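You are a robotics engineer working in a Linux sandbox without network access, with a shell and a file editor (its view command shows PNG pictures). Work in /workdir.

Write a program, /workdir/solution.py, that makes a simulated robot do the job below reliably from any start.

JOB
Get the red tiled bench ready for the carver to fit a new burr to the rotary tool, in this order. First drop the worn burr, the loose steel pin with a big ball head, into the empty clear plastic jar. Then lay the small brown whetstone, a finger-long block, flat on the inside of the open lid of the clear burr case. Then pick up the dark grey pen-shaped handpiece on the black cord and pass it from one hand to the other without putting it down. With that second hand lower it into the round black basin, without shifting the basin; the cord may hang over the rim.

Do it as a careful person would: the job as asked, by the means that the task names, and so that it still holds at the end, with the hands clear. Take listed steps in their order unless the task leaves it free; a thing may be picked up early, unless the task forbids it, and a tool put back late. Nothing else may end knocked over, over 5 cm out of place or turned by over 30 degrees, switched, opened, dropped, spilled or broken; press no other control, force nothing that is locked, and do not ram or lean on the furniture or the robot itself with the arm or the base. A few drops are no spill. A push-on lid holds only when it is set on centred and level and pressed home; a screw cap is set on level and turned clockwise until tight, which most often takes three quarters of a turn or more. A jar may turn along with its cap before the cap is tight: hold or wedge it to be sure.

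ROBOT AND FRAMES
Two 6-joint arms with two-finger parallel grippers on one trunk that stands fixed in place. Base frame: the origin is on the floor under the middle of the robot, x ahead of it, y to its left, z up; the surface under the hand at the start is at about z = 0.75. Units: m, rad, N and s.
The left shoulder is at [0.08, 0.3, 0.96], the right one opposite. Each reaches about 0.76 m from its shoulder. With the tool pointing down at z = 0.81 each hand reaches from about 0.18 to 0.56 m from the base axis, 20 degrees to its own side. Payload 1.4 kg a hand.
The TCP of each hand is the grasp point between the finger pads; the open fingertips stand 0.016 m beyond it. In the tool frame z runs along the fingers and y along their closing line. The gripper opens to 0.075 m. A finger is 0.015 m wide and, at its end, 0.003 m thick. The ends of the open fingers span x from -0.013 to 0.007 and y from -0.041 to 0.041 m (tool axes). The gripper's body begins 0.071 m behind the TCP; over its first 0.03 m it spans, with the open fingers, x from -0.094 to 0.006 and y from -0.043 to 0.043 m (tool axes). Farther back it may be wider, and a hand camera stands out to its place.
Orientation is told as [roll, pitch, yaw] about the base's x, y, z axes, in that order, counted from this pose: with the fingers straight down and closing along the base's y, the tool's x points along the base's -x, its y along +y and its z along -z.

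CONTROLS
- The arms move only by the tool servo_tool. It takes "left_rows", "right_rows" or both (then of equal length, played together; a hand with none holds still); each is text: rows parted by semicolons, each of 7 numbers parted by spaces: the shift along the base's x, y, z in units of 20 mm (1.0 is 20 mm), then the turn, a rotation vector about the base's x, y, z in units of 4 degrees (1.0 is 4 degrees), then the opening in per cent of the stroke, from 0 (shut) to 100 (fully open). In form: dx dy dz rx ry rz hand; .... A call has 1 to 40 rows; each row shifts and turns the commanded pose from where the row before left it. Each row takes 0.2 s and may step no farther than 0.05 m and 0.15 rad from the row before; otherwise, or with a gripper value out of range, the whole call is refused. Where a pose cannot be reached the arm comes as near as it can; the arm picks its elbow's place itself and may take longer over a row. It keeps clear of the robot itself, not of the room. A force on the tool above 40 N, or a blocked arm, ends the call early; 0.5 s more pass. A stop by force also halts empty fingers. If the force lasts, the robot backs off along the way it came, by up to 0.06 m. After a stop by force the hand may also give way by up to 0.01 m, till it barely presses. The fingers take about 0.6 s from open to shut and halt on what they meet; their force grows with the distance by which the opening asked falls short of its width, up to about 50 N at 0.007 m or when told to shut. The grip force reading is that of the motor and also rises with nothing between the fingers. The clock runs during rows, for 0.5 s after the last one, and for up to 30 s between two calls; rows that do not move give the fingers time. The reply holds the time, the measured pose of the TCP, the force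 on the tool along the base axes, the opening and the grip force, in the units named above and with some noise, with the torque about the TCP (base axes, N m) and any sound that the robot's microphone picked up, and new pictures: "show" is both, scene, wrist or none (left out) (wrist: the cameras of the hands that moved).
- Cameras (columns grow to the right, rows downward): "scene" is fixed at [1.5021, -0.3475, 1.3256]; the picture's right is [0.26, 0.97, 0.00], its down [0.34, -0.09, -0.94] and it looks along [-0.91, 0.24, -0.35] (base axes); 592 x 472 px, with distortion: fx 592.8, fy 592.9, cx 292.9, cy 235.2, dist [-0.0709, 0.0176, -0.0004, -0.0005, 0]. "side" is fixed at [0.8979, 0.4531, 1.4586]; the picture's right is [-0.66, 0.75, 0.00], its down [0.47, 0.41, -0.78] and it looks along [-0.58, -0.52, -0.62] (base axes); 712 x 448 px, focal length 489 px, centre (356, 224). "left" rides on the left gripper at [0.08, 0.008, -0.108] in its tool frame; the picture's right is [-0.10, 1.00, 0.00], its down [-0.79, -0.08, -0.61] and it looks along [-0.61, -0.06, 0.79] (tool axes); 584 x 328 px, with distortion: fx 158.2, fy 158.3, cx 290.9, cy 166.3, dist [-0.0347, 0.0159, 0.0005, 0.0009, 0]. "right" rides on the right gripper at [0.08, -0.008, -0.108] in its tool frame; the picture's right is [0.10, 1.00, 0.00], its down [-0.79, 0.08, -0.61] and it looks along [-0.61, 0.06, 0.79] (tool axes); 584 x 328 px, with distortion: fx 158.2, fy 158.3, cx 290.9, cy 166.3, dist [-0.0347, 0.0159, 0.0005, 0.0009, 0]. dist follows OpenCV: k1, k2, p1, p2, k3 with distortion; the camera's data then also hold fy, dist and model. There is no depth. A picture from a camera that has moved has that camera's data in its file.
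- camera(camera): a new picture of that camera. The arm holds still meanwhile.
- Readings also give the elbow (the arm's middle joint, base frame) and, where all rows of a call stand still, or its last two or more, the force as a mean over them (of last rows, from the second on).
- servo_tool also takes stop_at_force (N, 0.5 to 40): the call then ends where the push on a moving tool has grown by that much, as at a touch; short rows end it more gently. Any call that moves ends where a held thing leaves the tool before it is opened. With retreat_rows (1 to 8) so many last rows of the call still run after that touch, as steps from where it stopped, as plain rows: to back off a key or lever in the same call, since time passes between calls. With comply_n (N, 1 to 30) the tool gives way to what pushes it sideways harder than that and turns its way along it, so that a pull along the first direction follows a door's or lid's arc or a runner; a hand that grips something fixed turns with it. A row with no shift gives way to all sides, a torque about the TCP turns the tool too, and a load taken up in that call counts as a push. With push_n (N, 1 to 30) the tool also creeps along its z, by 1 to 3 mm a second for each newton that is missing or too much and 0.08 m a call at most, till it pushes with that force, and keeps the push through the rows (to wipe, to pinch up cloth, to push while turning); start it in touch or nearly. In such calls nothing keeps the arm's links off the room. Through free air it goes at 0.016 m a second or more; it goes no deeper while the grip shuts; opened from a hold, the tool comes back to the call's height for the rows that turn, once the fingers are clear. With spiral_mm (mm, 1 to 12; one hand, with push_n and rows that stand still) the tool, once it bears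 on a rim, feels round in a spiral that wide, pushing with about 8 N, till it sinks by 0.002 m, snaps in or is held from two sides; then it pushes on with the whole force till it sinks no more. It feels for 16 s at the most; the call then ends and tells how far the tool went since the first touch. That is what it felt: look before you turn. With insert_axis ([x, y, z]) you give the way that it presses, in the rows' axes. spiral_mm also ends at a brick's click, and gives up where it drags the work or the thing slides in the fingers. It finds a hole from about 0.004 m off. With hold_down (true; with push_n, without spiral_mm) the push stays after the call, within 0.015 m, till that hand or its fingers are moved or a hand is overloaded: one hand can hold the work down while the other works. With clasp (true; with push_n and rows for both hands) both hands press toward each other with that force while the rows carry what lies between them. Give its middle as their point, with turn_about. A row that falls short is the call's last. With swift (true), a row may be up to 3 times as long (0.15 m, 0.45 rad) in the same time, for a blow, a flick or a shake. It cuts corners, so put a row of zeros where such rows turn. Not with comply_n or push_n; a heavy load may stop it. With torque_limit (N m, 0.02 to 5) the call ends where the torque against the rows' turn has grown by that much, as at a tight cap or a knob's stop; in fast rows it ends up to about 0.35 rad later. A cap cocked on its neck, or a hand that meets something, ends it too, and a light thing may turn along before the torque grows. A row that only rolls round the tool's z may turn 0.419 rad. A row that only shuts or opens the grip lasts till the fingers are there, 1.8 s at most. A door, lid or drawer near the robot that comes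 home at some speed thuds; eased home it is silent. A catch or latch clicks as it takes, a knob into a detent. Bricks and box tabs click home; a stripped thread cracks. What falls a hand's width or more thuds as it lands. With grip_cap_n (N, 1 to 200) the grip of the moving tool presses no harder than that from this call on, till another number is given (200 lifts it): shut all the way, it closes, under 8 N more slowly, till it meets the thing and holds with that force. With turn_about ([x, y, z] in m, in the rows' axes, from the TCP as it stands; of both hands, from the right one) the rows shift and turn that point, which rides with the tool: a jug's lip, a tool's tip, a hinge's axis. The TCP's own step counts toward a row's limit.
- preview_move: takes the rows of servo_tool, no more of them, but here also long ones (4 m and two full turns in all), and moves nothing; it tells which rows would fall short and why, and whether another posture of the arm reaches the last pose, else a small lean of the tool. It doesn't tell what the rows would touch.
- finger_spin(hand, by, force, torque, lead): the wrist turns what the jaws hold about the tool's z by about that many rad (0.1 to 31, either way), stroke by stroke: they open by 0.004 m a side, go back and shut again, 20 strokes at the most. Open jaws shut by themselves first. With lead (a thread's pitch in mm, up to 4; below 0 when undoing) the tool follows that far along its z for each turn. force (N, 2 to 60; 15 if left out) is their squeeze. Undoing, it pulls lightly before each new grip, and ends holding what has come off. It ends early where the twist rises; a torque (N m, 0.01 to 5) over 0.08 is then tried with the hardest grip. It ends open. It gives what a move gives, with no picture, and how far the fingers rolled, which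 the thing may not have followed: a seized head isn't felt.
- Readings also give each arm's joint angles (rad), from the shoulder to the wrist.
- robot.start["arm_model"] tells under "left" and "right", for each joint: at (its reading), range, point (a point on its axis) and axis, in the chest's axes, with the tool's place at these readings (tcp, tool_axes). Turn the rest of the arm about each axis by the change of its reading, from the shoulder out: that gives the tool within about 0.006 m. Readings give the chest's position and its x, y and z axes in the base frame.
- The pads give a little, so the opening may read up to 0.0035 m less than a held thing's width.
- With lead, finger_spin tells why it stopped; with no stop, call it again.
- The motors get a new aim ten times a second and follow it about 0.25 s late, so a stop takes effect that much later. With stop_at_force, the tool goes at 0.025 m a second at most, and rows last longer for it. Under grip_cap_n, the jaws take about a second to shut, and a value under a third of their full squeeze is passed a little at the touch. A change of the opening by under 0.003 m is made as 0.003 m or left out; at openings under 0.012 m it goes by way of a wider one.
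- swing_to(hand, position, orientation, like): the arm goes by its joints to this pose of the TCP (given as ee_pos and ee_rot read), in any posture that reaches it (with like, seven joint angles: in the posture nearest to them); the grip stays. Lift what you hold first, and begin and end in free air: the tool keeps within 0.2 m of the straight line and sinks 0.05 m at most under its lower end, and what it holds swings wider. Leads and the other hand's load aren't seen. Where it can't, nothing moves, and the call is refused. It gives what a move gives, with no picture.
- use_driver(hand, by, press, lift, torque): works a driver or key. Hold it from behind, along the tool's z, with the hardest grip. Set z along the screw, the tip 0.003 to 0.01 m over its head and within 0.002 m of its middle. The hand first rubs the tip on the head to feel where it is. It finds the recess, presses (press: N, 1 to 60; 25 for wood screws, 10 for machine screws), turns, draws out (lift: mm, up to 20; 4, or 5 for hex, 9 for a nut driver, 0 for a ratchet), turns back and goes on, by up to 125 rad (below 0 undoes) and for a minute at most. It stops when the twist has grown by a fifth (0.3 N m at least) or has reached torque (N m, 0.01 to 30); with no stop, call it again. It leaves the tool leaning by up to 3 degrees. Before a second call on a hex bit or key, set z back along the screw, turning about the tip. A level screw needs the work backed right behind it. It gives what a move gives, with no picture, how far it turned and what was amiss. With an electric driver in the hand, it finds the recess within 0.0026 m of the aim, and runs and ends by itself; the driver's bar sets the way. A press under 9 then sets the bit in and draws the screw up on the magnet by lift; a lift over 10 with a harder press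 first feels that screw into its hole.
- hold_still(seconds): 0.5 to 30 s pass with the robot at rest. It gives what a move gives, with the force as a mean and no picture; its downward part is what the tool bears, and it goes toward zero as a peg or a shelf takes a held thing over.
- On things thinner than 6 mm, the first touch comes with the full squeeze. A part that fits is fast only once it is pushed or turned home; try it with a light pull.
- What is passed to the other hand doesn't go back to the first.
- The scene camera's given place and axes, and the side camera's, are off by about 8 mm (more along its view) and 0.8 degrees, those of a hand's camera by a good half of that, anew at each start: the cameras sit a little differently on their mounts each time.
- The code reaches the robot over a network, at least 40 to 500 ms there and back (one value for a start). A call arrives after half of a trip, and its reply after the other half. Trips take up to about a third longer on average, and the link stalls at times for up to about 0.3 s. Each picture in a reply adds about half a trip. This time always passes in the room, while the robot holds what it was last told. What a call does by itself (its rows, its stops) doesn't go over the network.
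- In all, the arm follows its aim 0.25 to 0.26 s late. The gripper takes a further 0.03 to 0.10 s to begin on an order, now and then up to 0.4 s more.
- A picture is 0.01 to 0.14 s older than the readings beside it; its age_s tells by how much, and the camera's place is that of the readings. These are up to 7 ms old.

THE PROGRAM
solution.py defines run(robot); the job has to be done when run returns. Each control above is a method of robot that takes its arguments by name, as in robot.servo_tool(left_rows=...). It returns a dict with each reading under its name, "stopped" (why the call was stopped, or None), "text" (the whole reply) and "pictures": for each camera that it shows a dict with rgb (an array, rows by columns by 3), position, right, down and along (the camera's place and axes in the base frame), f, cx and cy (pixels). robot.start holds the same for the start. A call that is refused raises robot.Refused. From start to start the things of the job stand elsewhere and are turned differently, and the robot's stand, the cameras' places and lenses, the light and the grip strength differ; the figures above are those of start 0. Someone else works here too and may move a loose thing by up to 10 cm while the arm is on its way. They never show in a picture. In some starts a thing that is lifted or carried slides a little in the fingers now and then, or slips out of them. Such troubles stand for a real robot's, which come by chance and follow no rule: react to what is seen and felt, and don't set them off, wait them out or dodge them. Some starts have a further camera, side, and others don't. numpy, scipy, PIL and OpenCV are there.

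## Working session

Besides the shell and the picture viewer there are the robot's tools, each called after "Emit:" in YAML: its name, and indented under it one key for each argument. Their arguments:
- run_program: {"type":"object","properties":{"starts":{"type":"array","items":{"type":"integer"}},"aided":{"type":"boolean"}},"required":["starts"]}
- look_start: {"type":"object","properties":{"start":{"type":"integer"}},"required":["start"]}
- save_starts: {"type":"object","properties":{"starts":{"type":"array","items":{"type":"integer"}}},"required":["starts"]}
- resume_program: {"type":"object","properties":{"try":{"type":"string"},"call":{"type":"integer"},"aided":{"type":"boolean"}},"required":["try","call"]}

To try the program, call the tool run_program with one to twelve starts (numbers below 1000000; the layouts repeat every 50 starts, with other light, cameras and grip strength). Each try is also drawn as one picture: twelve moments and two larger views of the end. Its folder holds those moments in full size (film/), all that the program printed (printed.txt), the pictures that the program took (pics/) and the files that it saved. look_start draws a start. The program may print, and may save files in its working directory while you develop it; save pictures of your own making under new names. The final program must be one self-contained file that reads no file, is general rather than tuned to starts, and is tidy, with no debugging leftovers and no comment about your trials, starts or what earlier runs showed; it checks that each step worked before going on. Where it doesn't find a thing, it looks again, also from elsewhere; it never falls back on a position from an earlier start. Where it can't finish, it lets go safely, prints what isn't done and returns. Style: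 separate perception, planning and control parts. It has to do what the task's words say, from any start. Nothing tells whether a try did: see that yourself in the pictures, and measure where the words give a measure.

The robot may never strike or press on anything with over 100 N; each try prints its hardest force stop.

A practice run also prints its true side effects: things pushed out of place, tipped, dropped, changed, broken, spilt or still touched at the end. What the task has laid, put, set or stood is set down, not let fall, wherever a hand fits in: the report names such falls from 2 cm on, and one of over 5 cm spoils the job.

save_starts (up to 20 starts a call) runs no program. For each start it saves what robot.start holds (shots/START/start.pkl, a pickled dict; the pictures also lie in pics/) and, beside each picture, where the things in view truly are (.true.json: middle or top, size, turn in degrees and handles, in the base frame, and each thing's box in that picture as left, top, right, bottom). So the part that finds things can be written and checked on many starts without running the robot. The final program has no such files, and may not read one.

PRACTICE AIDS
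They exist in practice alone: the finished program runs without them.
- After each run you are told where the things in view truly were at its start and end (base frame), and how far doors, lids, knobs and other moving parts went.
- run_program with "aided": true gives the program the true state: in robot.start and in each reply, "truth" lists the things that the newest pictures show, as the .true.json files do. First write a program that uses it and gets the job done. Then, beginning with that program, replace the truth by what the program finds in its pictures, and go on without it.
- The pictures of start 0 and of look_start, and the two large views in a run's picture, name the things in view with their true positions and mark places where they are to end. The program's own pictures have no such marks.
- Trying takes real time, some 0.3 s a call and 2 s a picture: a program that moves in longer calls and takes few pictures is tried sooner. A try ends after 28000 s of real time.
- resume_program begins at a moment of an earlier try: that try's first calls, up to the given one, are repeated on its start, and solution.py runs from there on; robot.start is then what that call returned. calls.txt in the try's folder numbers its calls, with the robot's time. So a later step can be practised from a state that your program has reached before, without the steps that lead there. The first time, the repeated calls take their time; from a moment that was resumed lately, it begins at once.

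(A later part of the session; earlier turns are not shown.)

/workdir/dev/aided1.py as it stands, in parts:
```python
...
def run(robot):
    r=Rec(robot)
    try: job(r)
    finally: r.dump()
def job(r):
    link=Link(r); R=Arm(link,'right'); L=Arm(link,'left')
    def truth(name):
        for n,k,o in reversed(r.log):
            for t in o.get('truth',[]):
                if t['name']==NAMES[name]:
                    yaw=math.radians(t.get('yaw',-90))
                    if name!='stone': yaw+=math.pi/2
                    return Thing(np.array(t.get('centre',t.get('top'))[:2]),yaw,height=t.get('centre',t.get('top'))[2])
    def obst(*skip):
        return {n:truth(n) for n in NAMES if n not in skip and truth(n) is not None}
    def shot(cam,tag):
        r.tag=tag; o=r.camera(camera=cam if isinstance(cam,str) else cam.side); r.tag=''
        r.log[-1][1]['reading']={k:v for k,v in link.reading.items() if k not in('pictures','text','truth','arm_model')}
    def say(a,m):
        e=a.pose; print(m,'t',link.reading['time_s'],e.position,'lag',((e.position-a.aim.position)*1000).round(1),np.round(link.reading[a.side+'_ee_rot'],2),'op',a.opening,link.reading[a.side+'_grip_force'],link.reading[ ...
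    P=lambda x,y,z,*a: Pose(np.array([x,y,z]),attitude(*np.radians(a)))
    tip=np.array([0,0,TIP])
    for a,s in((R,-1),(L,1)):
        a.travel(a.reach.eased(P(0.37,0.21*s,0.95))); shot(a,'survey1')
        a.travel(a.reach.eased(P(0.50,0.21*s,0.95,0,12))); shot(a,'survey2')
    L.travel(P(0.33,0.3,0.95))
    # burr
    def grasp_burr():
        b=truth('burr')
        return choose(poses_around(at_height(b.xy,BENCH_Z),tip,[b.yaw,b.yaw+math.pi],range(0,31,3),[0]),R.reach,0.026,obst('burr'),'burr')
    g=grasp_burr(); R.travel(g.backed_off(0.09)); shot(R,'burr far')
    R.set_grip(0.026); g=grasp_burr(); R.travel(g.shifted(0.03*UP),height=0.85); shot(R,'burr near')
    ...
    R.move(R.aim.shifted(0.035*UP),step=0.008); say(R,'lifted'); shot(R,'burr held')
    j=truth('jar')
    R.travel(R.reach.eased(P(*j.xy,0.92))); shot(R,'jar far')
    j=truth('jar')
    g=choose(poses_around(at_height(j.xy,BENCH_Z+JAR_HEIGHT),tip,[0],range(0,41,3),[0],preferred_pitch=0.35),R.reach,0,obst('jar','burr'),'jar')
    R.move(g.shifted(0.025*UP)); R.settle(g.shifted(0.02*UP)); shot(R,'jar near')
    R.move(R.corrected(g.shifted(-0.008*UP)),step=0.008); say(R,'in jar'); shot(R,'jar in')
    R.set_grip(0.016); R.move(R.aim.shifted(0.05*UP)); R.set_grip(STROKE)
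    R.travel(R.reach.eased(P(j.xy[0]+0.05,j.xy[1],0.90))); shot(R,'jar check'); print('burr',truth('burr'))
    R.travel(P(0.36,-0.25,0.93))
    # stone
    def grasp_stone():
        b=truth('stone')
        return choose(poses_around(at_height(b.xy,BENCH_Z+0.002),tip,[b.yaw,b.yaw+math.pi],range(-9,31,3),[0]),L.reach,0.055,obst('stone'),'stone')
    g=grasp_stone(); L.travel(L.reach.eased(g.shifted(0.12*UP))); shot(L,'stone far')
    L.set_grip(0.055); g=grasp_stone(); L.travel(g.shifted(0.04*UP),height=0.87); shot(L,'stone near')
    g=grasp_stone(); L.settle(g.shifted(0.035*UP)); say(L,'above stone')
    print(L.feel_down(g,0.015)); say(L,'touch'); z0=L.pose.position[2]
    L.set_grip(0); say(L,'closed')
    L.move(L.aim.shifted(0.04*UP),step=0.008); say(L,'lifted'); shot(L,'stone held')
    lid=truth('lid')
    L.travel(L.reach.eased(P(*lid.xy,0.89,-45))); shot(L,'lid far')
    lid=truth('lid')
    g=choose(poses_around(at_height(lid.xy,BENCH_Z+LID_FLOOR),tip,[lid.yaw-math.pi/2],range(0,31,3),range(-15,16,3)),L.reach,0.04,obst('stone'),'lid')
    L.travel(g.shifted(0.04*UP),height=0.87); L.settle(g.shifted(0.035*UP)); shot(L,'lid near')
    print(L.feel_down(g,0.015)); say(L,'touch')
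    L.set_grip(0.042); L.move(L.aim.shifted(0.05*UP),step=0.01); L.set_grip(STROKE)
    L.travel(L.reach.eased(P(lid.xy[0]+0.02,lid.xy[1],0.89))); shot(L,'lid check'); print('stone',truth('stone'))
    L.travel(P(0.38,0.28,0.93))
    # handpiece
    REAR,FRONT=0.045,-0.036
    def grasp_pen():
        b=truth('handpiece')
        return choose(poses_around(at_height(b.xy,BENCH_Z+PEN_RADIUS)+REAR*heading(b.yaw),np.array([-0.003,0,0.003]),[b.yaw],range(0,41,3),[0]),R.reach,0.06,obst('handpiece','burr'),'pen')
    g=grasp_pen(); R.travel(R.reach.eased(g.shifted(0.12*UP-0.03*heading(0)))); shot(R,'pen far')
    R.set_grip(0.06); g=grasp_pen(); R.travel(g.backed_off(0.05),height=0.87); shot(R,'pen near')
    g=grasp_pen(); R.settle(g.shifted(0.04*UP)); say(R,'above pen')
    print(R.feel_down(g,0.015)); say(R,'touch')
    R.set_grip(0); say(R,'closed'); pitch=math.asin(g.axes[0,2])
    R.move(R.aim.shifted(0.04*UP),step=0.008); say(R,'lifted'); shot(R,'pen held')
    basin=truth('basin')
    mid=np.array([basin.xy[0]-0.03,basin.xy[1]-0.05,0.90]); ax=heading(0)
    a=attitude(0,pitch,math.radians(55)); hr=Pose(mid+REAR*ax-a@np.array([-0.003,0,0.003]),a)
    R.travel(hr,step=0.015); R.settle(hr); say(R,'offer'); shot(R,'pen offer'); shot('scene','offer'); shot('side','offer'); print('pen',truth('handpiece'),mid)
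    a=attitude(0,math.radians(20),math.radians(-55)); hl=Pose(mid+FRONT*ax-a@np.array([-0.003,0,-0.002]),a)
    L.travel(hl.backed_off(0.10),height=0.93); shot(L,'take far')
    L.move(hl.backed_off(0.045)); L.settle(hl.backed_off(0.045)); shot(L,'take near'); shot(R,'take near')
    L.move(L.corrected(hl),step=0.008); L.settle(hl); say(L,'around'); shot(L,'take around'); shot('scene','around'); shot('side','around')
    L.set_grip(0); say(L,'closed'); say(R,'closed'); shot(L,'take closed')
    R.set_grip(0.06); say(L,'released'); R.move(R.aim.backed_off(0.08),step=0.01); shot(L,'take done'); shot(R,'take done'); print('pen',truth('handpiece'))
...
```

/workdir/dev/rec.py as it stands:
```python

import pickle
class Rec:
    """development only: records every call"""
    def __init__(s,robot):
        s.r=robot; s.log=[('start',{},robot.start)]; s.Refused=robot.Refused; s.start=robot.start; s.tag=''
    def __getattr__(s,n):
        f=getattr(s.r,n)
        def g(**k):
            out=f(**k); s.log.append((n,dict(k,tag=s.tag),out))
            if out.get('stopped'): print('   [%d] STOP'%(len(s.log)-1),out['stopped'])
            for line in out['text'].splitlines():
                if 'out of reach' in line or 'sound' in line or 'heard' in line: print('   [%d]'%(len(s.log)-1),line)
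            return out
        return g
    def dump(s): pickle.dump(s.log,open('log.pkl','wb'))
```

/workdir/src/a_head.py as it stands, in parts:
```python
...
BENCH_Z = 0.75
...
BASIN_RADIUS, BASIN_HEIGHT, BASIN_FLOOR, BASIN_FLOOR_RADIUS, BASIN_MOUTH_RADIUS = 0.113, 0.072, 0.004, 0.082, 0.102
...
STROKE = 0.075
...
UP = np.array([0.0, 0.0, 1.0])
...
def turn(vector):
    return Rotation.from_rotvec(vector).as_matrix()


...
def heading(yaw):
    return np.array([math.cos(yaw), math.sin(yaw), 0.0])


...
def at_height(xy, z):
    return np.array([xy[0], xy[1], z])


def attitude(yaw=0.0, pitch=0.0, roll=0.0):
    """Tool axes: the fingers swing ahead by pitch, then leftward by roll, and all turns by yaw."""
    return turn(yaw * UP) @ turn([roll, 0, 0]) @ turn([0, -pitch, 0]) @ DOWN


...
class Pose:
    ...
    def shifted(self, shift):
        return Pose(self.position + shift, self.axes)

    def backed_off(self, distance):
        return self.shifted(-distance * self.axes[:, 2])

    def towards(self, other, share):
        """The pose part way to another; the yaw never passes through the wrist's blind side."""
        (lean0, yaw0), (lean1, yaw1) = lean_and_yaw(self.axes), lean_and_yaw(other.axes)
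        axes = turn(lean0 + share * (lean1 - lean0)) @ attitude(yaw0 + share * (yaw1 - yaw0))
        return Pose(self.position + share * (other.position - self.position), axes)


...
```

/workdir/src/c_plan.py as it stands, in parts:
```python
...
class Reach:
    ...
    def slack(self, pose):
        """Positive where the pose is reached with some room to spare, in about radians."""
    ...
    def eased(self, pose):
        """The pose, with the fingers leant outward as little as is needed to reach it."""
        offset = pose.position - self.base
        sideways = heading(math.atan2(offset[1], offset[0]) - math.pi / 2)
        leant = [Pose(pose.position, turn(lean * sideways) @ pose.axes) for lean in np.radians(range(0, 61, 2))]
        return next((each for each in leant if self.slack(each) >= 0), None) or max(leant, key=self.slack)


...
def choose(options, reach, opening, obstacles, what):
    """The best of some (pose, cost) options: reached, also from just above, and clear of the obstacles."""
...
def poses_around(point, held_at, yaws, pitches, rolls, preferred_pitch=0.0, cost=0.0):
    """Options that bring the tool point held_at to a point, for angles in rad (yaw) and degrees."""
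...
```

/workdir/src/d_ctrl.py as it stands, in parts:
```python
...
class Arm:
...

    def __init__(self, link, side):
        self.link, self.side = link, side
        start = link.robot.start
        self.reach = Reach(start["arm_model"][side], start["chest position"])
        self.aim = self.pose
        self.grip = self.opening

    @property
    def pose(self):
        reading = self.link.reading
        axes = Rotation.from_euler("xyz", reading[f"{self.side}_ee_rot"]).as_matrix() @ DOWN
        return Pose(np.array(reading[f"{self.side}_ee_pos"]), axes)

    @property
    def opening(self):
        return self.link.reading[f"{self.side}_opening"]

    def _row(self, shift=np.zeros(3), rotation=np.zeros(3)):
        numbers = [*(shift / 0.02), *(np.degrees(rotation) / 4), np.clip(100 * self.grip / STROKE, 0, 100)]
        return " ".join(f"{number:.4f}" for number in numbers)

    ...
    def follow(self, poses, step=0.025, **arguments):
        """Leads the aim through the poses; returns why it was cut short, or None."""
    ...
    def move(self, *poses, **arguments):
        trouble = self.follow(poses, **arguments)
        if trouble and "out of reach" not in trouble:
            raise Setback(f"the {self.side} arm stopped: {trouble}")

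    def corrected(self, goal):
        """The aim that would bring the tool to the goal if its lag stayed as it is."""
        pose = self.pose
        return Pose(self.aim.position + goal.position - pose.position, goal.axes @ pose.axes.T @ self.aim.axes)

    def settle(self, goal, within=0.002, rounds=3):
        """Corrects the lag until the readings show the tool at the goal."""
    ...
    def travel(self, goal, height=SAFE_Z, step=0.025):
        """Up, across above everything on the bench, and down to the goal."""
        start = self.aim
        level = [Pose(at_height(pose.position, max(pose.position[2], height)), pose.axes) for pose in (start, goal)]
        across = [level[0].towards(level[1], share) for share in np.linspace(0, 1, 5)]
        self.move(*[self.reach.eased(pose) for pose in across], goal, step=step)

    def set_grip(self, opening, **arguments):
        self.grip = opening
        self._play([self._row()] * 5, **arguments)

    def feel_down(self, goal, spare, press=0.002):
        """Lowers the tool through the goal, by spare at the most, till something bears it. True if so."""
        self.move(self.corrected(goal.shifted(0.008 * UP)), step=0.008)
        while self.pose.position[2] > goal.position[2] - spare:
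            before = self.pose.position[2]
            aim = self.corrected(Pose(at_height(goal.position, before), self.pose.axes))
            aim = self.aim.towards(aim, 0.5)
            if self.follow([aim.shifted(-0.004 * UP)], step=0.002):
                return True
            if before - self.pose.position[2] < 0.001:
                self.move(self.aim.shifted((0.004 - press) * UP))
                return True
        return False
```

View /workdir/dev/g1.png

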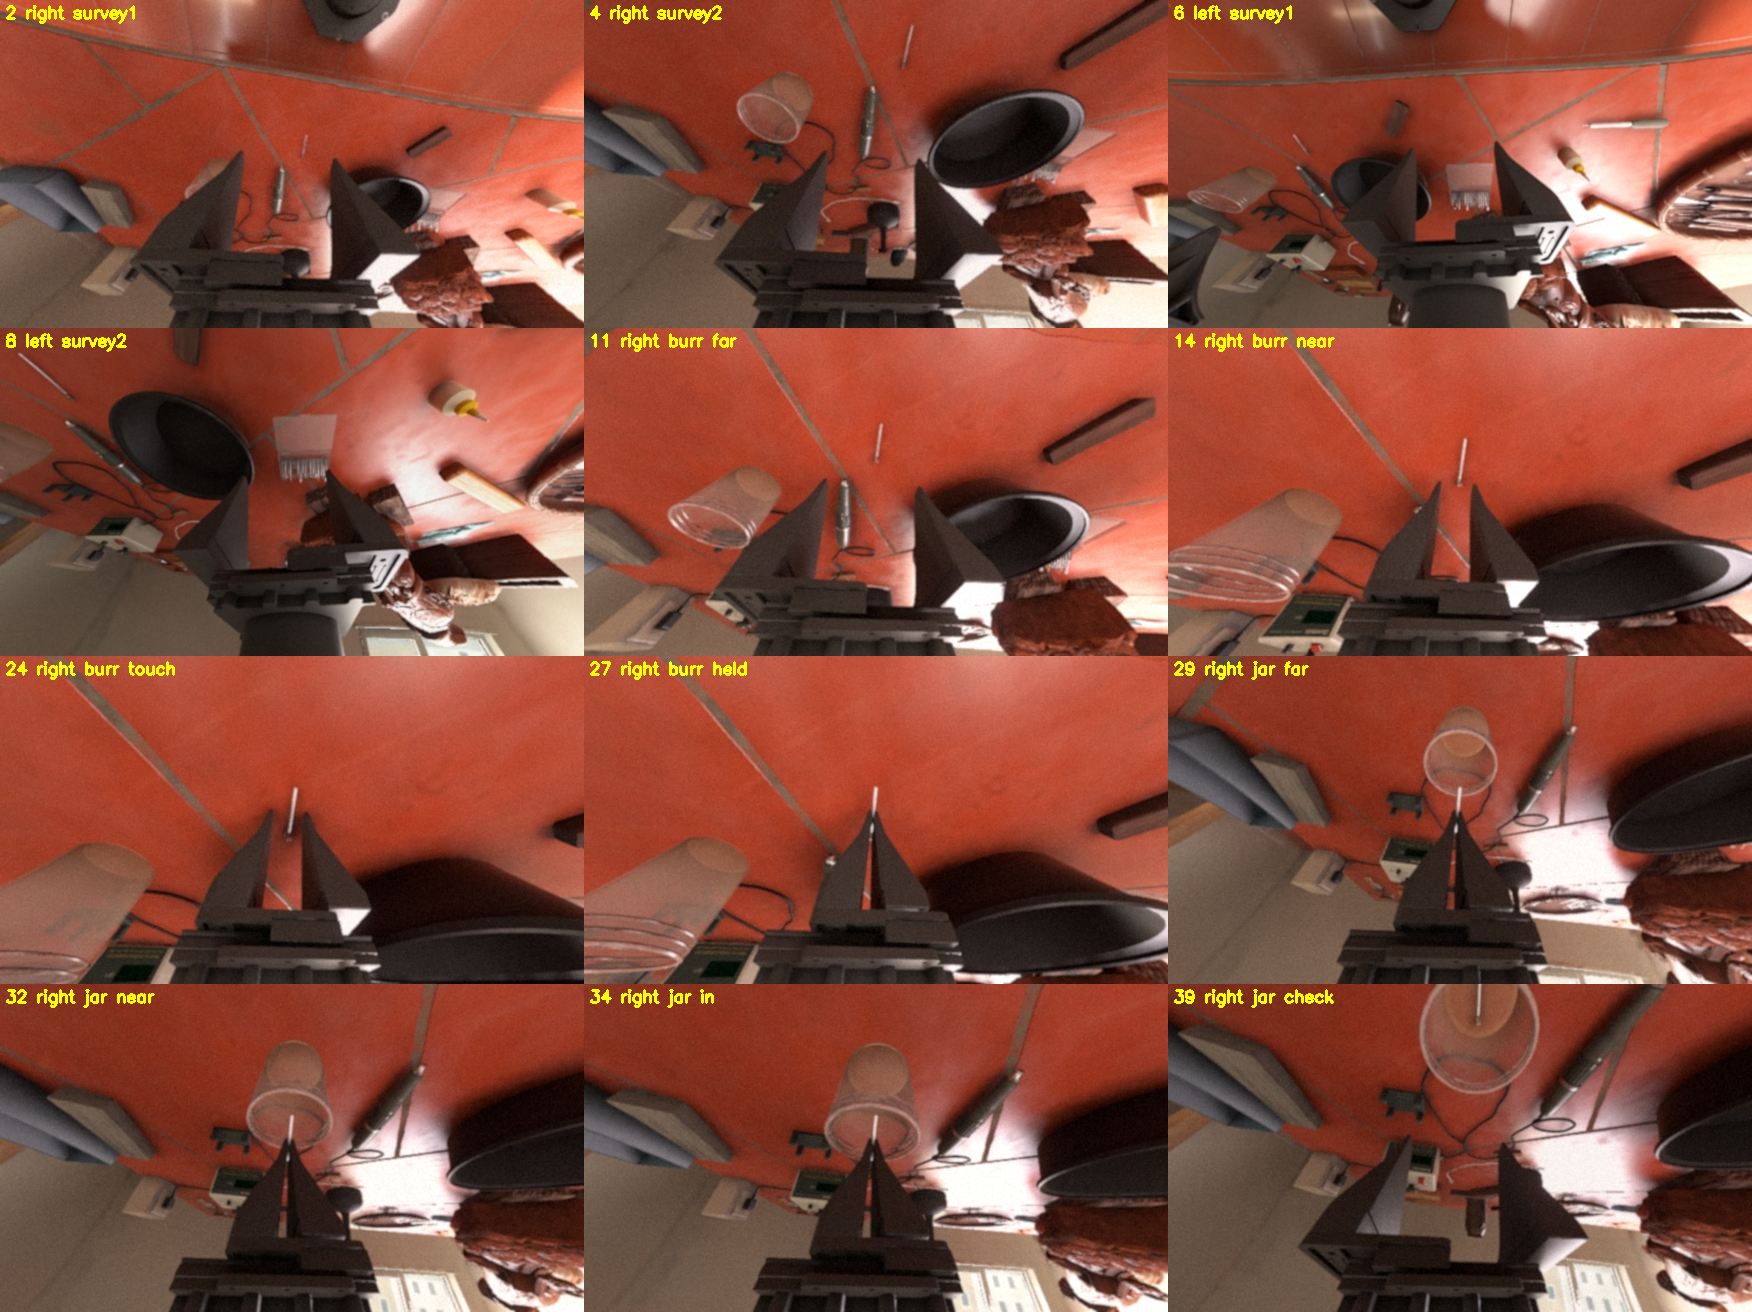

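```bash
cd /workdir; python3 - <<'E'
s=open('src/d_ctrl.py').read()
i=s.index('    def feel_down')
s=s[:i]+'''    def feel_down(self, goal, spare, load=0.0):
        """Lowers the tool through the goal, by spare at the most, till something bears it. True if so.

        load is the weight (N) of what the hand holds.
        """
        hover = Pose(at_height(goal.position, min(goal.position[2] + 0.01, self.pose.position[2])), goal.axes)
        self.move(self.corrected(hover), step=0.008)
        stalled = 0
        while self.pose.position[2] > goal.position[2] - spare:
            before = self.pose.position[2]
            aim = self.aim
            if not stalled and before > goal.position[2] + 0.002:
                aim = aim.towards(self.corrected(Pose(at_height(goal.position, before), self.pose.axes)), 0.6)
            if self.follow([aim.shifted(-0.003 * UP)], step=0.002):
                return True
            stalled = stalled + 1 if before - self.pose.position[2] < 0.0008 else 0
            if stalled >= 2 and self.lift_felt > 3.0 - load or stalled >= 9:
                self.move(self.aim.shifted(0.003 * UP))
                return True
        return False

'''
s=s.replace('''    def _row(self''','''    @property
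    def lift_felt(self):
        return self.link.reading[f"{self.side}_wrist_force"][2]

    def _row(self''')
open('src/d_ctrl.py','w').write(s)
s=open('dev/aided1.py').read()
s=s.replace('''    try: job(r)
    finally: r.dump()''','''    try: job(r)
    except Setback as e: print('SETBACK',e)
    finally: r.dump()''')
s=s.replace("def job(r):","NOTES=open('notes.txt','w')\ndef note(*a): print(*a,file=NOTES,flush=True)\ndef job(r):")
i=s.index('def job'); s=s[:i]+s[i:].replace('print(','note(')
s=s.replace("L.reach,0.055,obst('stone'),'stone')","L.reach,0.055,obst('stone'),'stone')").replace("range(-9,31,3),[0]),L.reach,0.055","range(3,31,3),[0],preferred_pitch=0.1),L.reach,0.055")
s=s.replace("note(L.feel_down(g,0.015)); say(L,'touch'); z0=","sp=math.degrees(math.asin(-g.axes[2,0])); note('pitch',sp); note(L.feel_down(g,0.015)); say(L,'touch'); z0=")
s=s.replace("[lid.yaw-math.pi/2],range(0,31,3),range(-15,16,3))","[lid.yaw-math.pi/2],[sp],range(-15,16,3))")
i=s.index("    mid=np.array([basin"); 
s=s[:i]+'''    pen=truth('handpiece')
    mid=np.array([0.47,basin.xy[1]-0.2,0.875]); ax=heading(0)
    a=attitude(0,pitch,math.radians(55)); hr=Pose(mid+REAR*ax-a@np.array([-0.003,0,0.004]),a)
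    R.move(R.corrected(Pose(at_height(R.pose.position,0.86),R.pose.axes)),step=0.012)
    R.move(R.corrected(hr),step=0.015); R.settle(hr); say(R,'offer'); shot(R,'pen offer'); note('pen',truth('handpiece'),mid)
    a=attitude(0,math.radians(3),math.radians(-55)); hl=Pose(mid+FRONT*ax-a@np.array([-0.003,0,0.0]),a)
    note('slack',R.reach.slack(hr),L.reach.slack(hl))
    L.travel(hl.backed_off(0.10),height=0.93); shot(L,'take far')
    L.move(hl.backed_off(0.045)); L.settle(hl.backed_off(0.045)); shot(L,'take near'); shot(R,'take near')
    L.move(L.corrected(hl),step=0.008); L.settle(hl); say(L,'around'); shot(L,'take around')
    L.set_grip(0); say(L,'closed'); say(R,'closed'); shot(L,'take closed')
    R.move(R.aim.towards(R.pose,0.6)); L.move(L.aim.shifted(0.012*UP))
    R.set_grip(STROKE); say(L,'released'); say(R,'released'); R.move(R.aim.backed_off(0.07),step=0.01); shot(L,'take done'); note('pen',truth('handpiece'))
    R.travel(P(0.36,-0.3,0.95),height=0.95)
    L.move(L.corrected(L.reach.eased(Pose(at_height(L.pose.position,0.89)+[0,0.03,0],attitude(0,math.radians(15),math.radians(-25))))),step=0.012); shot(L,'take held')
    basin=truth('basin'); tilt=math.radians(22); rod=turn([0,-tilt,0])@ax
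    nose=at_height(basin.xy,BENCH_Z+BASIN_FLOOR+0.004)-0.074*ax
    g=choose(poses_around(nose+(0.078+FRONT)*rod,np.array([-0.003,0,0.0]),[0],[25],range(-21,1,3)),L.reach,0.04,obst('handpiece'),'basin')
    L.move(L.corrected(L.reach.eased(g.shifted(0.11*UP))),step=0.015); say(L,'over basin'); shot(L,'basin far'); note('pen',truth('handpiece'))
    L.move(L.corrected(g.shifted(0.055*UP)),step=0.008); L.settle(g.shifted(0.05*UP)); say(L,'in basin'); shot(L,'basin near')
    L.move(L.corrected(g.shifted(0.028*UP)),step=0.008); say(L,'in basin2')
    note(L.feel_down(g,0.015,load=2.0)); say(L,'touch'); shot(L,'basin touch'); note('pen',truth('handpiece'))
    L.set_grip(0.045); L.move(L.aim.backed_off(0.08),step=0.01); L.set_grip(STROKE)
    L.travel(L.reach.eased(P(basin.xy[0]-0.01,basin.xy[1]+0.03,0.94))); shot(L,'basin check'); shot('scene','basin'); note('pen',truth('handpiece'))
    L.travel(P(0.36,0.25,0.95))
'''
s=s.replace("a.travel(a.reach.eased(P(0.37,0.21*s,0.95)))","a.travel(a.reach.eased(P(0.39,0.21*s,0.95)))")
s=s.replace("g=grasp_pen(); R.travel(R.reach.eased(g.shifted(0.12*UP-0.03*heading(0))))","g=grasp_pen(); R.travel(R.reach.eased(g.shifted(0.12*UP-0.05*heading(0))))")
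s=s.replace("R.travel(g.backed_off(0.05),height=0.87); shot(R,'pen near')","R.travel(g.shifted(0.045*UP-0.025*heading(0)),height=0.87); shot(R,'pen near')")
s=s.replace("P(j.xy[0]+0.05,j.xy[1],0.90)","P(j.xy[0]+0.04,j.xy[1],0.91)")
open('dev/aided2.py','w').write(s)
E
cat src/a_head.py src/c_plan.py src/d_ctrl.py dev/rec.py dev/aided2.py > solution.py; python3 -m py_compile solution.py
```

```text
(no output)
```

Emit:
run_program:
  starts: [0,2,3,6,10,19,22,26]
  aided: true

```text
start 0: the program ran to its end; ended at 221 s after 146 calls; force stops 0; side effects: none; picture: runs/005_start0/film.png
truly, at the start (base frame, m): round burr middle [0.406, -0.17, 0.753], turned -90.0 degrees; plastic jar top [0.5, -0.35, 0.753], turned -90.0 degrees; small whetstone middle [0.322, 0.265, 0.757], turned 94.0 degrees; burr case lid top [0.513, 0.23, 0.754], turned -90.0 degrees; rotary handpiece middle [0.54, -0.21, 0.763], turned -90.0 degrees; black rubber basin top [0.52, 0.02, 0.754], turned -90.0 degrees; glue bottle middle [0.45, 0.45, 0.799], turned -90.0 degrees; burr case lid middle [0.513, 0.23, 0.753], turned to 180.0 degrees (shut 0.0, open 180.0); marking scriber middle [0.38, 0.533, 0.759], turned -90.0 degrees; flame burr middle [0.59, 0.256, 0.77], turned -90.0 degrees; cone burr middle [0.593, 0.262, 0.772], turned -90.0 degrees; drum burr middle [0.59, 0.25, 0.77], turned -90.0 degrees; burr rack middle [0.58, 0.23, 0.762], turned to 38.7 degrees (shut 0.0, open 75.0); ball burr middle [0.589, 0.244, 0.769], turned -90.0 degrees; needle burr middle [0.593, 0.239, 0.772], turned -90.0 degrees; cone burr middle [0.59, 0.233, 0.77], turned -90.0 degrees
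truly, at the end (base frame, m): round burr middle [0.495, -0.351, 0.757], turned -90.0 degrees; plastic jar top [0.5, -0.35, 0.753], turned -90.0 degrees; small whetstone middle [0.514, 0.229, 0.761], turned 89.0 degrees; burr case lid top [0.513, 0.23, 0.754], turned -90.0 degrees; rotary handpiece middle [0.517, 0.021, 0.782], turned 28.0 degrees; black rubber basin top [0.52, 0.02, 0.754], turned -90.0 degrees; plastic jar middle [0.5, -0.35, 0.797], turned -90.0 degrees; burr case lid middle [0.512, 0.23, 0.753], turned to 180.0 degrees (shut 0.0, open 180.0); glue bottle middle [0.45, 0.45, 0.799], turned -90.0 degrees; burr rack middle [0.579, 0.23, 0.762], turned to 38.6 degrees (shut 0.0, open 75.0); needle burr middle [0.591, 0.268, 0.771], turned -90.0 degrees; needle burr middle [0.593, 0.239, 0.772], turned -90.0 degrees; flame burr middle [0.59, 0.256, 0.77], turned -90.0 degrees; ball burr middle [0.589, 0.244, 0.769], turned -90.0 degrees; drum burr middle [0.589, 0.25, 0.77], turned -90.0 degrees; cone burr middle [0.59, 0.233, 0.77], turned -90.0 degrees
truly, parts that move: burr case lid turns from 0 (shut) to 180 (open) degrees: 180 at the start, 180 to 180 on the way, 180 at the end; burr rack turns from 0 (shut) to 75 (open) degrees: 38.7 at the start, 38.6 to 38.7 on the way, 38.6 at the end; collet ring turns from 0 (shut) to 60 (open) degrees: 0 at the start, 0 to 0.1 on the way, 0.1 at the end; power switch turns from -14 (shut) to 14 (open) degrees: -14 at the start, -14 to -14 on the way, -14 at the end; burr case lid turns from 0 (shut) to 180 (open) degrees: 180 at the start, 180 to 180 on the way, 180 at the end

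start 2: the program ran to its end; ended at 247 s after 141 calls; force stops 0; side effects: none; picture: runs/005_start2/film.png
truly, at the start (base frame, m): round burr middle [0.356, -0.17, 0.753], turned -90.0 degrees; plastic jar top [0.45, -0.35, 0.753], turned -90.0 degrees; small whetstone middle [0.306, 0.179, 0.757], turned 47.0 degrees; burr case lid top [0.463, 0.23, 0.754], turned -90.0 degrees; rotary handpiece middle [0.49, -0.21, 0.763], turned -90.0 degrees; black rubber basin top [0.47, 0.02, 0.754], turned -90.0 degrees; plastic jar middle [0.45, -0.35, 0.797], turned -90.0 degrees; burr case lid middle [0.463, 0.23, 0.753], turned to 180.0 degrees (shut 0.0, open 180.0); collet ring middle [0.491, -0.21, 0.763], turned to 0.0 degrees (shut 0.0, open 60.0); glue bottle middle [0.4, 0.45, 0.799], turned -90.0 degrees; ball burr middle [0.541, 0.274, 0.771], turned -90.0 degrees; drum burr middle [0.543, 0.279, 0.772], turned -90.0 degrees; cone burr middle [0.543, 0.262, 0.772], turned -90.0 degrees; flame burr middle [0.54, 0.256, 0.77], turned -90.0 degrees; drum burr middle [0.54, 0.25, 0.77], turned -90.0 degrees; needle burr middle [0.543, 0.239, 0.772], turned -90.0 degrees
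truly, at the end (base frame, m): plastic jar top [0.45, -0.35, 0.753], turned -90.0 degrees; small whetstone middle [0.463, 0.235, 0.761], turned -91.0 degrees; burr case lid top [0.462, 0.23, 0.754], turned -90.0 degrees; rotary handpiece middle [0.467, 0.024, 0.783], turned 24.0 degrees; black rubber basin top [0.47, 0.02, 0.754], turned -90.0 degrees; plastic jar middle [0.45, -0.35, 0.797], turned -90.0 degrees; burr case lid middle [0.462, 0.23, 0.753], turned to 180.0 degrees (shut 0.0, open 180.0); burr rack middle [0.529, 0.23, 0.762], turned to 38.6 degrees (shut 0.0, open 75.0); flame burr middle [0.539, 0.256, 0.77], turned -90.0 degrees; ball burr middle [0.538, 0.244, 0.769], turned -90.0 degrees; needle burr middle [0.542, 0.239, 0.772], turned -90.0 degrees; drum burr middle [0.539, 0.25, 0.77], turned -90.0 degrees; needle burr middle [0.54, 0.268, 0.771], turned -90.0 degrees; cone burr middle [0.539, 0.233, 0.77], turned -90.0 degrees; flame burr middle [0.539, 0.227, 0.77], turned -90.0 degrees; cone burr middle [0.542, 0.262, 0.772], turned -90.0 degrees
truly, parts that move: burr case lid turns from 0 (shut) to 180 (open) degrees: 180 at the start, 180 to 180 on the way, 180 at the end; collet ring turns from 0 (shut) to 60 (open) degrees: 0 at the start, 0 to 0.1 on the way, 0.1 at the end; burr rack turns from 0 (shut) to 75 (open) degrees: 38.7 at the start, 38.6 to 38.7 on the way, 38.6 at the end; burr case lid turns from 0 (shut) to 180 (open) degrees: 180 at the start, 180 to 180 on the way, 180 at the end; burr case lid turns from 0 (shut) to 180 (open) degrees: 180 at the start, 180 to 180 on the way, 180 at the end; power switch turns from -14 (shut) to 14 (open) degrees: -14 at the start, -14 to -14 on the way, -14 at the end; direction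 switch slides from 0 (shut) to 16 (open) mm: 0 at the start, 0 to 0 on the way, 0 at the end

start 3: the program ran to its end; ended at 230 s after 143 calls; force stops 0; side effects: none; picture: runs/005_start3/film.png
truly, at the start (base frame, m): round burr middle [0.456, -0.12, 0.753], turned -90.0 degrees; plastic jar top [0.55, -0.3, 0.753], turned -90.0 degrees; small whetstone middle [0.409, 0.322, 0.757], turned -6.0 degrees; burr case lid top [0.563, 0.28, 0.754], turned -90.0 degrees; rotary handpiece middle [0.59, -0.16, 0.763], turned -90.0 degrees; black rubber basin top [0.57, 0.07, 0.754], turned -90.0 degrees; plastic jar middle [0.55, -0.3, 0.797], turned -90.0 degrees; collet ring middle [0.591, -0.16, 0.763], turned to 0.0 degrees (shut 0.0, open 60.0); handpiece rest middle [0.71, -0.4, 0.765], turned -90.0 degrees; handpiece cord middle [0.746, -0.237, 0.757]; black rubber basin middle [0.57, 0.07, 0.786], turned -90.0 degrees
truly, at the end (base frame, m): plastic jar top [0.548, -0.3, 0.753], turned -90.0 degrees; small whetstone middle [0.565, 0.276, 0.761], turned -96.0 degrees; burr case lid top [0.562, 0.28, 0.754], turned -90.0 degrees; rotary handpiece middle [0.56, 0.073, 0.781], turned 0.0 degrees; black rubber basin top [0.57, 0.07, 0.754], turned -90.0 degrees; plastic jar middle [0.548, -0.301, 0.797], turned -90.0 degrees; burr case lid middle [0.562, 0.28, 0.753], turned to 180.0 degrees (shut 0.0, open 180.0); collet ring middle [0.561, 0.073, 0.781], turned to 0.1 degrees (shut 0.0, open 60.0); black rubber basin middle [0.57, 0.07, 0.786], turned -90.0 degrees; burr rack middle [0.629, 0.28, 0.762], turned to 38.6 degrees (shut 0.0, open 75.0); drum burr middle [0.638, 0.243, 0.769], turned -90.0 degrees; needle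 burr middle [0.643, 0.231, 0.772], turned -90.0 degrees; ball burr middle [0.638, 0.266, 0.769], turned -90.0 degrees; flame burr middle [0.639, 0.277, 0.77], turned -90.0 degrees; flame burr middle [0.643, 0.248, 0.772], turned -90.0 degrees; ball burr middle [0.641, 0.237, 0.771], turned -90.0 degrees
truly, parts that move: collet ring turns from 0 (shut) to 60 (open) degrees: 0 at the start, 0 to 0.2 on the way, 0.1 at the end; power switch turns from -14 (shut) to 14 (open) degrees: -14 at the start, -14 to -14 on the way, -14 at the end; burr case lid turns from 0 (shut) to 180 (open) degrees: 180 at the start, 180 to 180 on the way, 180 at the end; burr rack turns from 0 (shut) to 75 (open) degrees: 38.7 at the start, 38.6 to 38.7 on the way, 38.6 at the end; direction switch slides from 0 (shut) to 16 (open) mm: 0 at the start, 0 to 0 on the way, 0 at the end; burr case lid turns from 0 (shut) to 180 (open) degrees: 180 at the start, 180 to 180 on the way, 180 at the end
   [101] right hand out of reach, approached as far as the arm can: row 8 (row 8: the arm can't take that pose from this posture; short by 0.007 m and 0.0 rad)

start 6: the program ran to its end; ended at 214 s after 143 calls; force stops 0; side effects: none; picture: runs/005_start6/film.png
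truly, at the start (base frame, m): round burr middle [0.356, -0.17, 0.753], turned -90.0 degrees; plastic jar top [0.45, -0.35, 0.753], turned -90.0 degrees; small whetstone middle [0.334, 0.334, 0.757], turned 14.0 degrees; burr case lid top [0.463, 0.23, 0.754], turned -90.0 degrees; rotary handpiece middle [0.49, -0.21, 0.763], turned -90.0 degrees; black rubber basin top [0.47, 0.02, 0.754], turned -90.0 degrees; plastic jar middle [0.45, -0.35, 0.797], turned -90.0 degrees; black rubber basin middle [0.47, 0.02, 0.786], turned -90.0 degrees; burr case lid middle [0.463, 0.23, 0.753], turned to 180.0 degrees (shut 0.0, open 180.0); needle burr middle [0.543, 0.181, 0.772], turned -90.0 degrees; burr rack middle [0.53, 0.23, 0.762], turned to 38.7 degrees (shut 0.0, open 75.0); burr case middle [0.54, 0.23, 0.756], turned -90.0 degrees; collet ring middle [0.491, -0.21, 0.763], turned to 0.0 degrees (shut 0.0, open 60.0); glue bottle middle [0.4, 0.45, 0.799], turned -90.0 degrees; handpiece rest middle [0.61, -0.45, 0.765], turned -90.0 degrees
truly, at the end (base frame, m): round burr middle [0.444, -0.346, 0.757], turned -98.0 degrees; plastic jar top [0.449, -0.35, 0.753], turned -90.0 degrees; small whetstone middle [0.469, 0.224, 0.761], turned -94.0 degrees; burr case lid top [0.463, 0.23, 0.754], turned -90.0 degrees; rotary handpiece middle [0.475, 0.008, 0.785], turned -10.0 degrees; black rubber basin top [0.47, 0.02, 0.754], turned -90.0 degrees; plastic jar middle [0.449, -0.35, 0.797], turned -90.0 degrees; burr case lid middle [0.462, 0.23, 0.753], turned to 180.0 degrees (shut 0.0, open 180.0); burr rack middle [0.53, 0.23, 0.762], turned to 37.7 degrees (shut 0.0, open 75.0); needle burr middle [0.543, 0.239, 0.772], turned -90.0 degrees; ball burr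 middle [0.539, 0.244, 0.769], turned -90.0 degrees; flame burr middle [0.54, 0.256, 0.77], turned -90.0 degrees; drum burr middle [0.54, 0.25, 0.769], turned -90.0 degrees; cone burr middle [0.54, 0.233, 0.77], turned -90.0 degrees; needle burr middle [0.541, 0.268, 0.77], turned -90.0 degrees; flame burr middle [0.54, 0.227, 0.77], turned -90.0 degrees
truly, parts that move: burr case lid turns from 0 (shut) to 180 (open) degrees: 180 at the start, 180 to 180 on the way, 180 at the end; burr rack turns from 0 (shut) to 75 (open) degrees: 38.7 at the start, 37.7 to 38.7 on the way, 37.7 at the end; collet ring turns from 0 (shut) to 60 (open) degrees: 0 at the start, 0 to 0 on the way, 0 at the end; burr case lid turns from 0 (shut) to 180 (open) degrees: 180 at the start, 180 to 180 on the way, 180 at the end; power switch turns from -14 (shut) to 14 (open) degrees: -14 at the start, -14 to -14 on the way, -14 at the end

start 10: the program ran to its end; ended at 209 s after 142 calls; force stops 0; side effects: none; picture: runs/005_start10/film.png
truly, at the start (base frame, m): round burr middle [0.356, -0.07, 0.753], turned -90.0 degrees; plastic jar top [0.45, -0.25, 0.753], turned -90.0 degrees; small whetstone middle [0.294, 0.294, 0.757], turned 130.0 degrees; burr case lid top [0.463, 0.33, 0.754], turned -90.0 degrees; rotary handpiece middle [0.49, -0.11, 0.763], turned -90.0 degrees; black rubber basin top [0.47, 0.12, 0.754], turned -90.0 degrees; plastic jar middle [0.45, -0.25, 0.797], turned -90.0 degrees; collet ring middle [0.491, -0.11, 0.763], turned to 0.0 degrees (shut 0.0, open 60.0); handpiece rest middle [0.61, -0.35, 0.765], turned -90.0 degrees; handpiece cord middle [0.646, -0.187, 0.757]; black rubber basin middle [0.47, 0.12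, 0.786], turned -90.0 degrees; large whetstone middle [0.63, -0.58, 0.764], turned -10.0 degrees; power switch middle [0.787, -0.316, 0.842], turned to -14.0 degrees (shut -14.0, open 14.0); direction switch middle [0.786, -0.368, 0.845], slid to 0.0 (shut 0.0, open 0.016); pale stick offcut middle [0.736, -0.108, 0.756], turned -68.0 degrees; burr case lid middle [0.463, 0.33, 0.753], turned to 180.0 degrees (shut 0.0, open 180.0)
truly, at the end (base frame, m): round burr middle [0.456, -0.239, 0.757], turned 67.0 degrees; plastic jar top [0.449, -0.25, 0.753], turned -90.0 degrees; small whetstone middle [0.465, 0.332, 0.761], turned 91.0 degrees; burr case lid top [0.463, 0.33, 0.754], turned -90.0 degrees; rotary handpiece middle [0.468, 0.119, 0.784], turned 1.0 degrees; black rubber basin top [0.47, 0.12, 0.754], turned -90.0 degrees; plastic jar middle [0.449, -0.25, 0.797], turned -90.0 degrees; burr case lid middle [0.463, 0.33, 0.753], turned to 180.0 degrees (shut 0.0, open 180.0); collet ring middle [0.469, 0.119, 0.784], turned to 0.0 degrees (shut 0.0, open 60.0); black rubber basin middle [0.47, 0.12, 0.786], turned -90.0 degrees; needle burr middle [0.543, 0.281, 0.772], turned -90.0 degrees; ball burr middle [0.542, 0.287, 0.771], turned -90.0 degrees; drum burr middle [0.539, 0.292, 0.769], turned -90.0 degrees; flame burr middle [0.543, 0.298, 0.772], turned -90.0 degrees; ball burr middle [0.539, 0.316, 0.769], turned -90.0 degrees; burr rack middle [0.53, 0.33, 0.762], turned to 38.6 degrees (shut 0.0, open 75.0)
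truly, parts that move: collet ring turns from 0 (shut) to 60 (open) degrees: 0 at the start, 0 to 0 on the way, 0 at the end; power switch turns from -14 (shut) to 14 (open) degrees: -14 at the start, -14 to -14 on the way, -14 at the end; direction switch slides from 0 (shut) to 16 (open) mm: 0 at the start, 0 to 0 on the way, 0 at the end; burr case lid turns from 0 (shut) to 180 (open) degrees: 180 at the start, 180 to 180 on the way, 180 at the end; speed dial turns from 0 (shut) to 270 (open) degrees: 0 at the start, 0 to 0 on the way, 0 at the end; burr rack turns from 0 (shut) to 75 (open) degrees: 38.7 at the start, 38.6 to 38.7 on the way, 38.6 at the end; burr case lid turns from 0 (shut) to 180 (open) degrees: 180 at the start, 180 to 180 on the way, 180 at the end
   [97] right hand out of reach, approached as far as the arm can: row 7 (row 7: joint 4 at its end (1 is at the shoulder); short by 0.008 m and 0.0 rad)

start 19: the program ran to its end; ended at 215 s after 141 calls; force stops 0; side effects: none; picture: runs/005_start19/film.png
truly, at the start (base frame, m): round burr middle [0.456, -0.17, 0.753], turned -90.0 degrees; plastic jar top [0.55, -0.35, 0.753], turned -90.0 degrees; small whetstone middle [0.405, 0.081, 0.757], turned -34.0 degrees; burr case lid top [0.563, 0.23, 0.754], turned -90.0 degrees; rotary handpiece middle [0.59, -0.21, 0.763], turned -90.0 degrees; black rubber basin top [0.57, 0.02, 0.754], turned -90.0 degrees; glue bottle middle [0.5, 0.45, 0.799], turned -90.0 degrees; burr case lid middle [0.563, 0.23, 0.753], turned to 180.0 degrees (shut 0.0, open 180.0); marking scriber middle [0.43, 0.533, 0.759], turned -90.0 degrees; plastic jar middle [0.55, -0.35, 0.797], turned -90.0 degrees; needle burr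 middle [0.641, 0.268, 0.771], turned -90.0 degrees; ball burr middle [0.641, 0.273, 0.771], turned -90.0 degrees; burr rack middle [0.63, 0.23, 0.762], turned to 38.7 degrees (shut 0.0, open 75.0); flame burr middle [0.64, 0.256, 0.77], turned -90.0 degrees; drum burr middle [0.643, 0.279, 0.772], turned -90.0 degrees; cone burr middle [0.643, 0.262, 0.772], turned -90.0 degrees
truly, at the end (base frame, m): round burr middle [0.543, -0.352, 0.757], turned -81.0 degrees; plastic jar top [0.548, -0.351, 0.753], turned -90.0 degrees; small whetstone middle [0.562, 0.229, 0.761], turned -89.0 degrees; burr case lid top [0.562, 0.23, 0.754], turned -90.0 degrees; rotary handpiece middle [0.568, 0.024, 0.784], turned -11.0 degrees; black rubber basin top [0.57, 0.02, 0.754], turned -90.0 degrees; plastic jar middle [0.548, -0.351, 0.797], turned -90.0 degrees; burr case lid middle [0.562, 0.23, 0.753], turned to 180.0 degrees (shut 0.0, open 180.0); glue bottle middle [0.5, 0.45, 0.799], turned -90.0 degrees; burr rack middle [0.629, 0.23, 0.762], turned to 38.6 degrees (shut 0.0, open 75.0); needle burr middle [0.64, 0.267, 0.771], turned -90.0 degrees; flame burr middle [0.64, 0.256, 0.77], turned -90.0 degrees; needle burr middle [0.642, 0.238, 0.772], turned -90.0 degrees; ball burr middle [0.638, 0.244, 0.769], turned -90.0 degrees; drum burr middle [0.639, 0.25, 0.77], turned -90.0 degrees; flame burr middle [0.639, 0.227, 0.77], turned -90.0 degrees
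truly, parts that move: burr case lid turns from 0 (shut) to 180 (open) degrees: 180 at the start, 180 to 180 on the way, 180 at the end; burr rack turns from 0 (shut) to 75 (open) degrees: 38.7 at the start, 38.6 to 38.7 on the way, 38.6 at the end; collet ring turns from 0 (shut) to 60 (open) degrees: 0 at the start, 0 to 0.6 on the way, 0 at the end; power switch turns from -14 (shut) to 14 (open) degrees: -14 at the start, -14 to -14 on the way, -14 at the end; direction switch slides from 0 (shut) to 16 (open) mm: 0 at the start, 0 to 0 on the way, 0 at the end; burr case lid turns from 0 (shut) to 180 (open) degrees: 180 at the start, 180 to 180 on the way, 180 at the end
   [98] right hand out of reach, approached as far as the arm can: row 8 (row 8: the arm can't take that pose from this posture; short by 0.011 m and 0.0 rad)

start 22: the program ran to its end; ended at 203 s after 144 calls; force stops 0; side effects: none; picture: runs/005_start22/film.png
truly, at the start (base frame, m): round burr middle [0.406, -0.07, 0.753], turned -90.0 degrees; plastic jar top [0.5, -0.25, 0.753], turned -90.0 degrees; small whetstone middle [0.334, 0.342, 0.757], turned -103.0 degrees; burr case lid top [0.513, 0.33, 0.754], turned -90.0 degrees; rotary handpiece middle [0.54, -0.11, 0.763], turned -90.0 degrees; black rubber basin top [0.52, 0.12, 0.754], turned -90.0 degrees; plastic jar middle [0.5, -0.25, 0.797], turned -90.0 degrees; collet ring middle [0.541, -0.11, 0.763], turned to 0.0 degrees (shut 0.0, open 60.0); handpiece rest middle [0.66, -0.35, 0.765], turned -90.0 degrees; handpiece cord middle [0.696, -0.187, 0.757]; black rubber basin middle [0.52, 0.12, 0.786], turned -90.0 degrees; large whetstone middle [0.68, -0.58, 0.764], turned -10.0 degrees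; power switch middle [0.837, -0.316, 0.842], turned to -14.0 degrees (shut -14.0, open 14.0); burr case lid middle [0.513, 0.33, 0.753], turned to 180.0 degrees (shut 0.0, open 180.0); direction switch middle [0.836, -0.368, 0.845], slid to 0.0 (shut 0.0, open 0.016)
truly, at the end (base frame, m): round burr middle [0.494, -0.251, 0.757], turned 116.0 degrees; plastic jar top [0.5, -0.25, 0.753], turned -90.0 degrees; small whetstone middle [0.516, 0.326, 0.761], turned 89.0 degrees; burr case lid top [0.513, 0.33, 0.754], turned -90.0 degrees; rotary handpiece middle [0.523, 0.121, 0.784], turned 25.0 degrees; black rubber basin top [0.52, 0.12, 0.754], turned -90.0 degrees; plastic jar middle [0.5, -0.25, 0.797], turned -90.0 degrees; burr case lid middle [0.513, 0.33, 0.753], turned to 180.0 degrees (shut 0.0, open 180.0); collet ring middle [0.524, 0.121, 0.784], turned to 0.0 degrees (shut 0.0, open 60.0); black rubber basin middle [0.52, 0.12, 0.786], turned -90.0 degrees; needle burr middle [0.594, 0.281, 0.771], turned -90.0 degrees; drum burr middle [0.59, 0.292, 0.768], turned -90.0 degrees; ball burr middle [0.592, 0.286, 0.77], turned -90.0 degrees; flame burr middle [0.594, 0.298, 0.771], turned -90.0 degrees; burr rack middle [0.58, 0.33, 0.762], turned to 36.0 degrees (shut 0.0, open 75.0); ball burr middle [0.59, 0.315, 0.768], turned -90.0 degrees
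truly, parts that move: collet ring turns from 0 (shut) to 60 (open) degrees: 0 at the start, 0 to 0 on the way, 0 at the end; power switch turns from -14 (shut) to 14 (open) degrees: -14 at the start, -14 to -14 on the way, -14 at the end; burr case lid turns from 0 (shut) to 180 (open) degrees: 180 at the start, 180 to 180 on the way, 180 at the end; direction switch slides from 0 (shut) to 16 (open) mm: 0 at the start, 0 to 0 on the way, 0 at the end; speed dial turns from 0 (shut) to 270 (open) degrees: 0 at the start, 0 to 0 on the way, 0 at the end; burr rack turns from 0 (shut) to 75 (open) degrees: 38.7 at the start, 36 to 38.7 on the way, 36 at the end

start 26: the program ran to its end; ended at 208 s after 140 calls; force stops 0; side effects: none; picture: runs/005_start26/film.png
truly, at the start (base frame, m): round burr middle [0.406, -0.12, 0.753], turned -90.0 degrees; plastic jar top [0.5, -0.3, 0.753], turned -90.0 degrees; small whetstone middle [0.402, 0.392, 0.757], turned -170.0 degrees; burr case lid top [0.513, 0.28, 0.754], turned -90.0 degrees; rotary handpiece middle [0.54, -0.16, 0.763], turned -90.0 degrees; black rubber basin top [0.52, 0.07, 0.754], turned -90.0 degrees; plastic jar middle [0.5, -0.3, 0.797], turned -90.0 degrees; burr case lid middle [0.513, 0.28, 0.753], turned to 180.0 degrees (shut 0.0, open 180.0); burr rack middle [0.58, 0.28, 0.762], turned to 38.7 degrees (shut 0.0, open 75.0); flame burr middle [0.59, 0.306, 0.77], turned -90.0 degrees; needle burr middle [0.593, 0.289, 0.772], turned -90.0 degrees; ball burr middle [0.589, 0.294, 0.769], turned -90.0 degrees; drum burr middle [0.59, 0.3, 0.77], turned -90.0 degrees; flame burr middle [0.59, 0.277, 0.77], turned -90.0 degrees; cone burr middle [0.593,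 0.312, 0.772], turned -90.0 degrees; ball burr middle [0.589, 0.265, 0.769], turned -90.0 degrees
truly, at the end (base frame, m): round burr middle [0.495, -0.297, 0.757], turned -103.0 degrees; plastic jar top [0.5, -0.3, 0.753], turned -90.0 degrees; small whetstone middle [0.333, 0.338, 0.757], turned -159.0 degrees; burr case lid top [0.499, 0.282, 0.754], turned -90.0 degrees; rotary handpiece middle [0.51, 0.074, 0.781], turned -36.0 degrees; black rubber basin top [0.52, 0.07, 0.754], turned -90.0 degrees; plastic jar middle [0.5, -0.3, 0.797], turned -90.0 degrees; burr case lid middle [0.499, 0.282, 0.753], turned to 180.0 degrees (shut 0.0, open 180.0); burr rack middle [0.566, 0.281, 0.762], turned to 38.4 degrees (shut 0.0, open 75.0); drum burr middle [0.575, 0.244, 0.769], turned -90.0 degrees; needle burr middle [0.579, 0.232, 0.772], turned -90.0 degrees; ball burr middle [0.575, 0.267, 0.769], turned -90.0 degrees; flame burr middle [0.579, 0.25, 0.772], turned -90.0 degrees; ball burr middle [0.578, 0.238, 0.771], turned -90.0 degrees; flame burr middle [0.576, 0.278, 0.77], turned -90.0 degrees; cone burr middle [0.576, 0.284, 0.77], turned -90.0 degrees
truly, parts that move: burr case lid turns from 0 (shut) to 180 (open) degrees: 180 at the start, 180 to 180 on the way, 180 at the end; burr rack turns from 0 (shut) to 75 (open) degrees: 38.7 at the start, 38.4 to 38.7 on the way, 38.4 at the end; collet ring turns from 0 (shut) to 60 (open) degrees: 0 at the start, 0 to 0 on the way, 0 at the end; power switch turns from -14 (shut) to 14 (open) degrees: -14 at the start, -14 to -14 on the way, -14 at the end; burr case lid turns from 0 (shut) to 180 (open) degrees: 180 at the start, 180 to 180 on the way, 180 at the end; burr case lid turns from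 0 (shut) to 180 (open) degrees: 180 at the start, 180 to 180 on the way, 180 at the end; burr case lid turns from 0 (shut) to 180 (open) degrees: 180 at the start, 180 to 180 on the way, 180 at the end
   [97] right hand out of reach, approached as far as the arm can: row 5 (row 5: the arm can't take that pose from this posture; short by 0.011 m and 0.0 rad)
```

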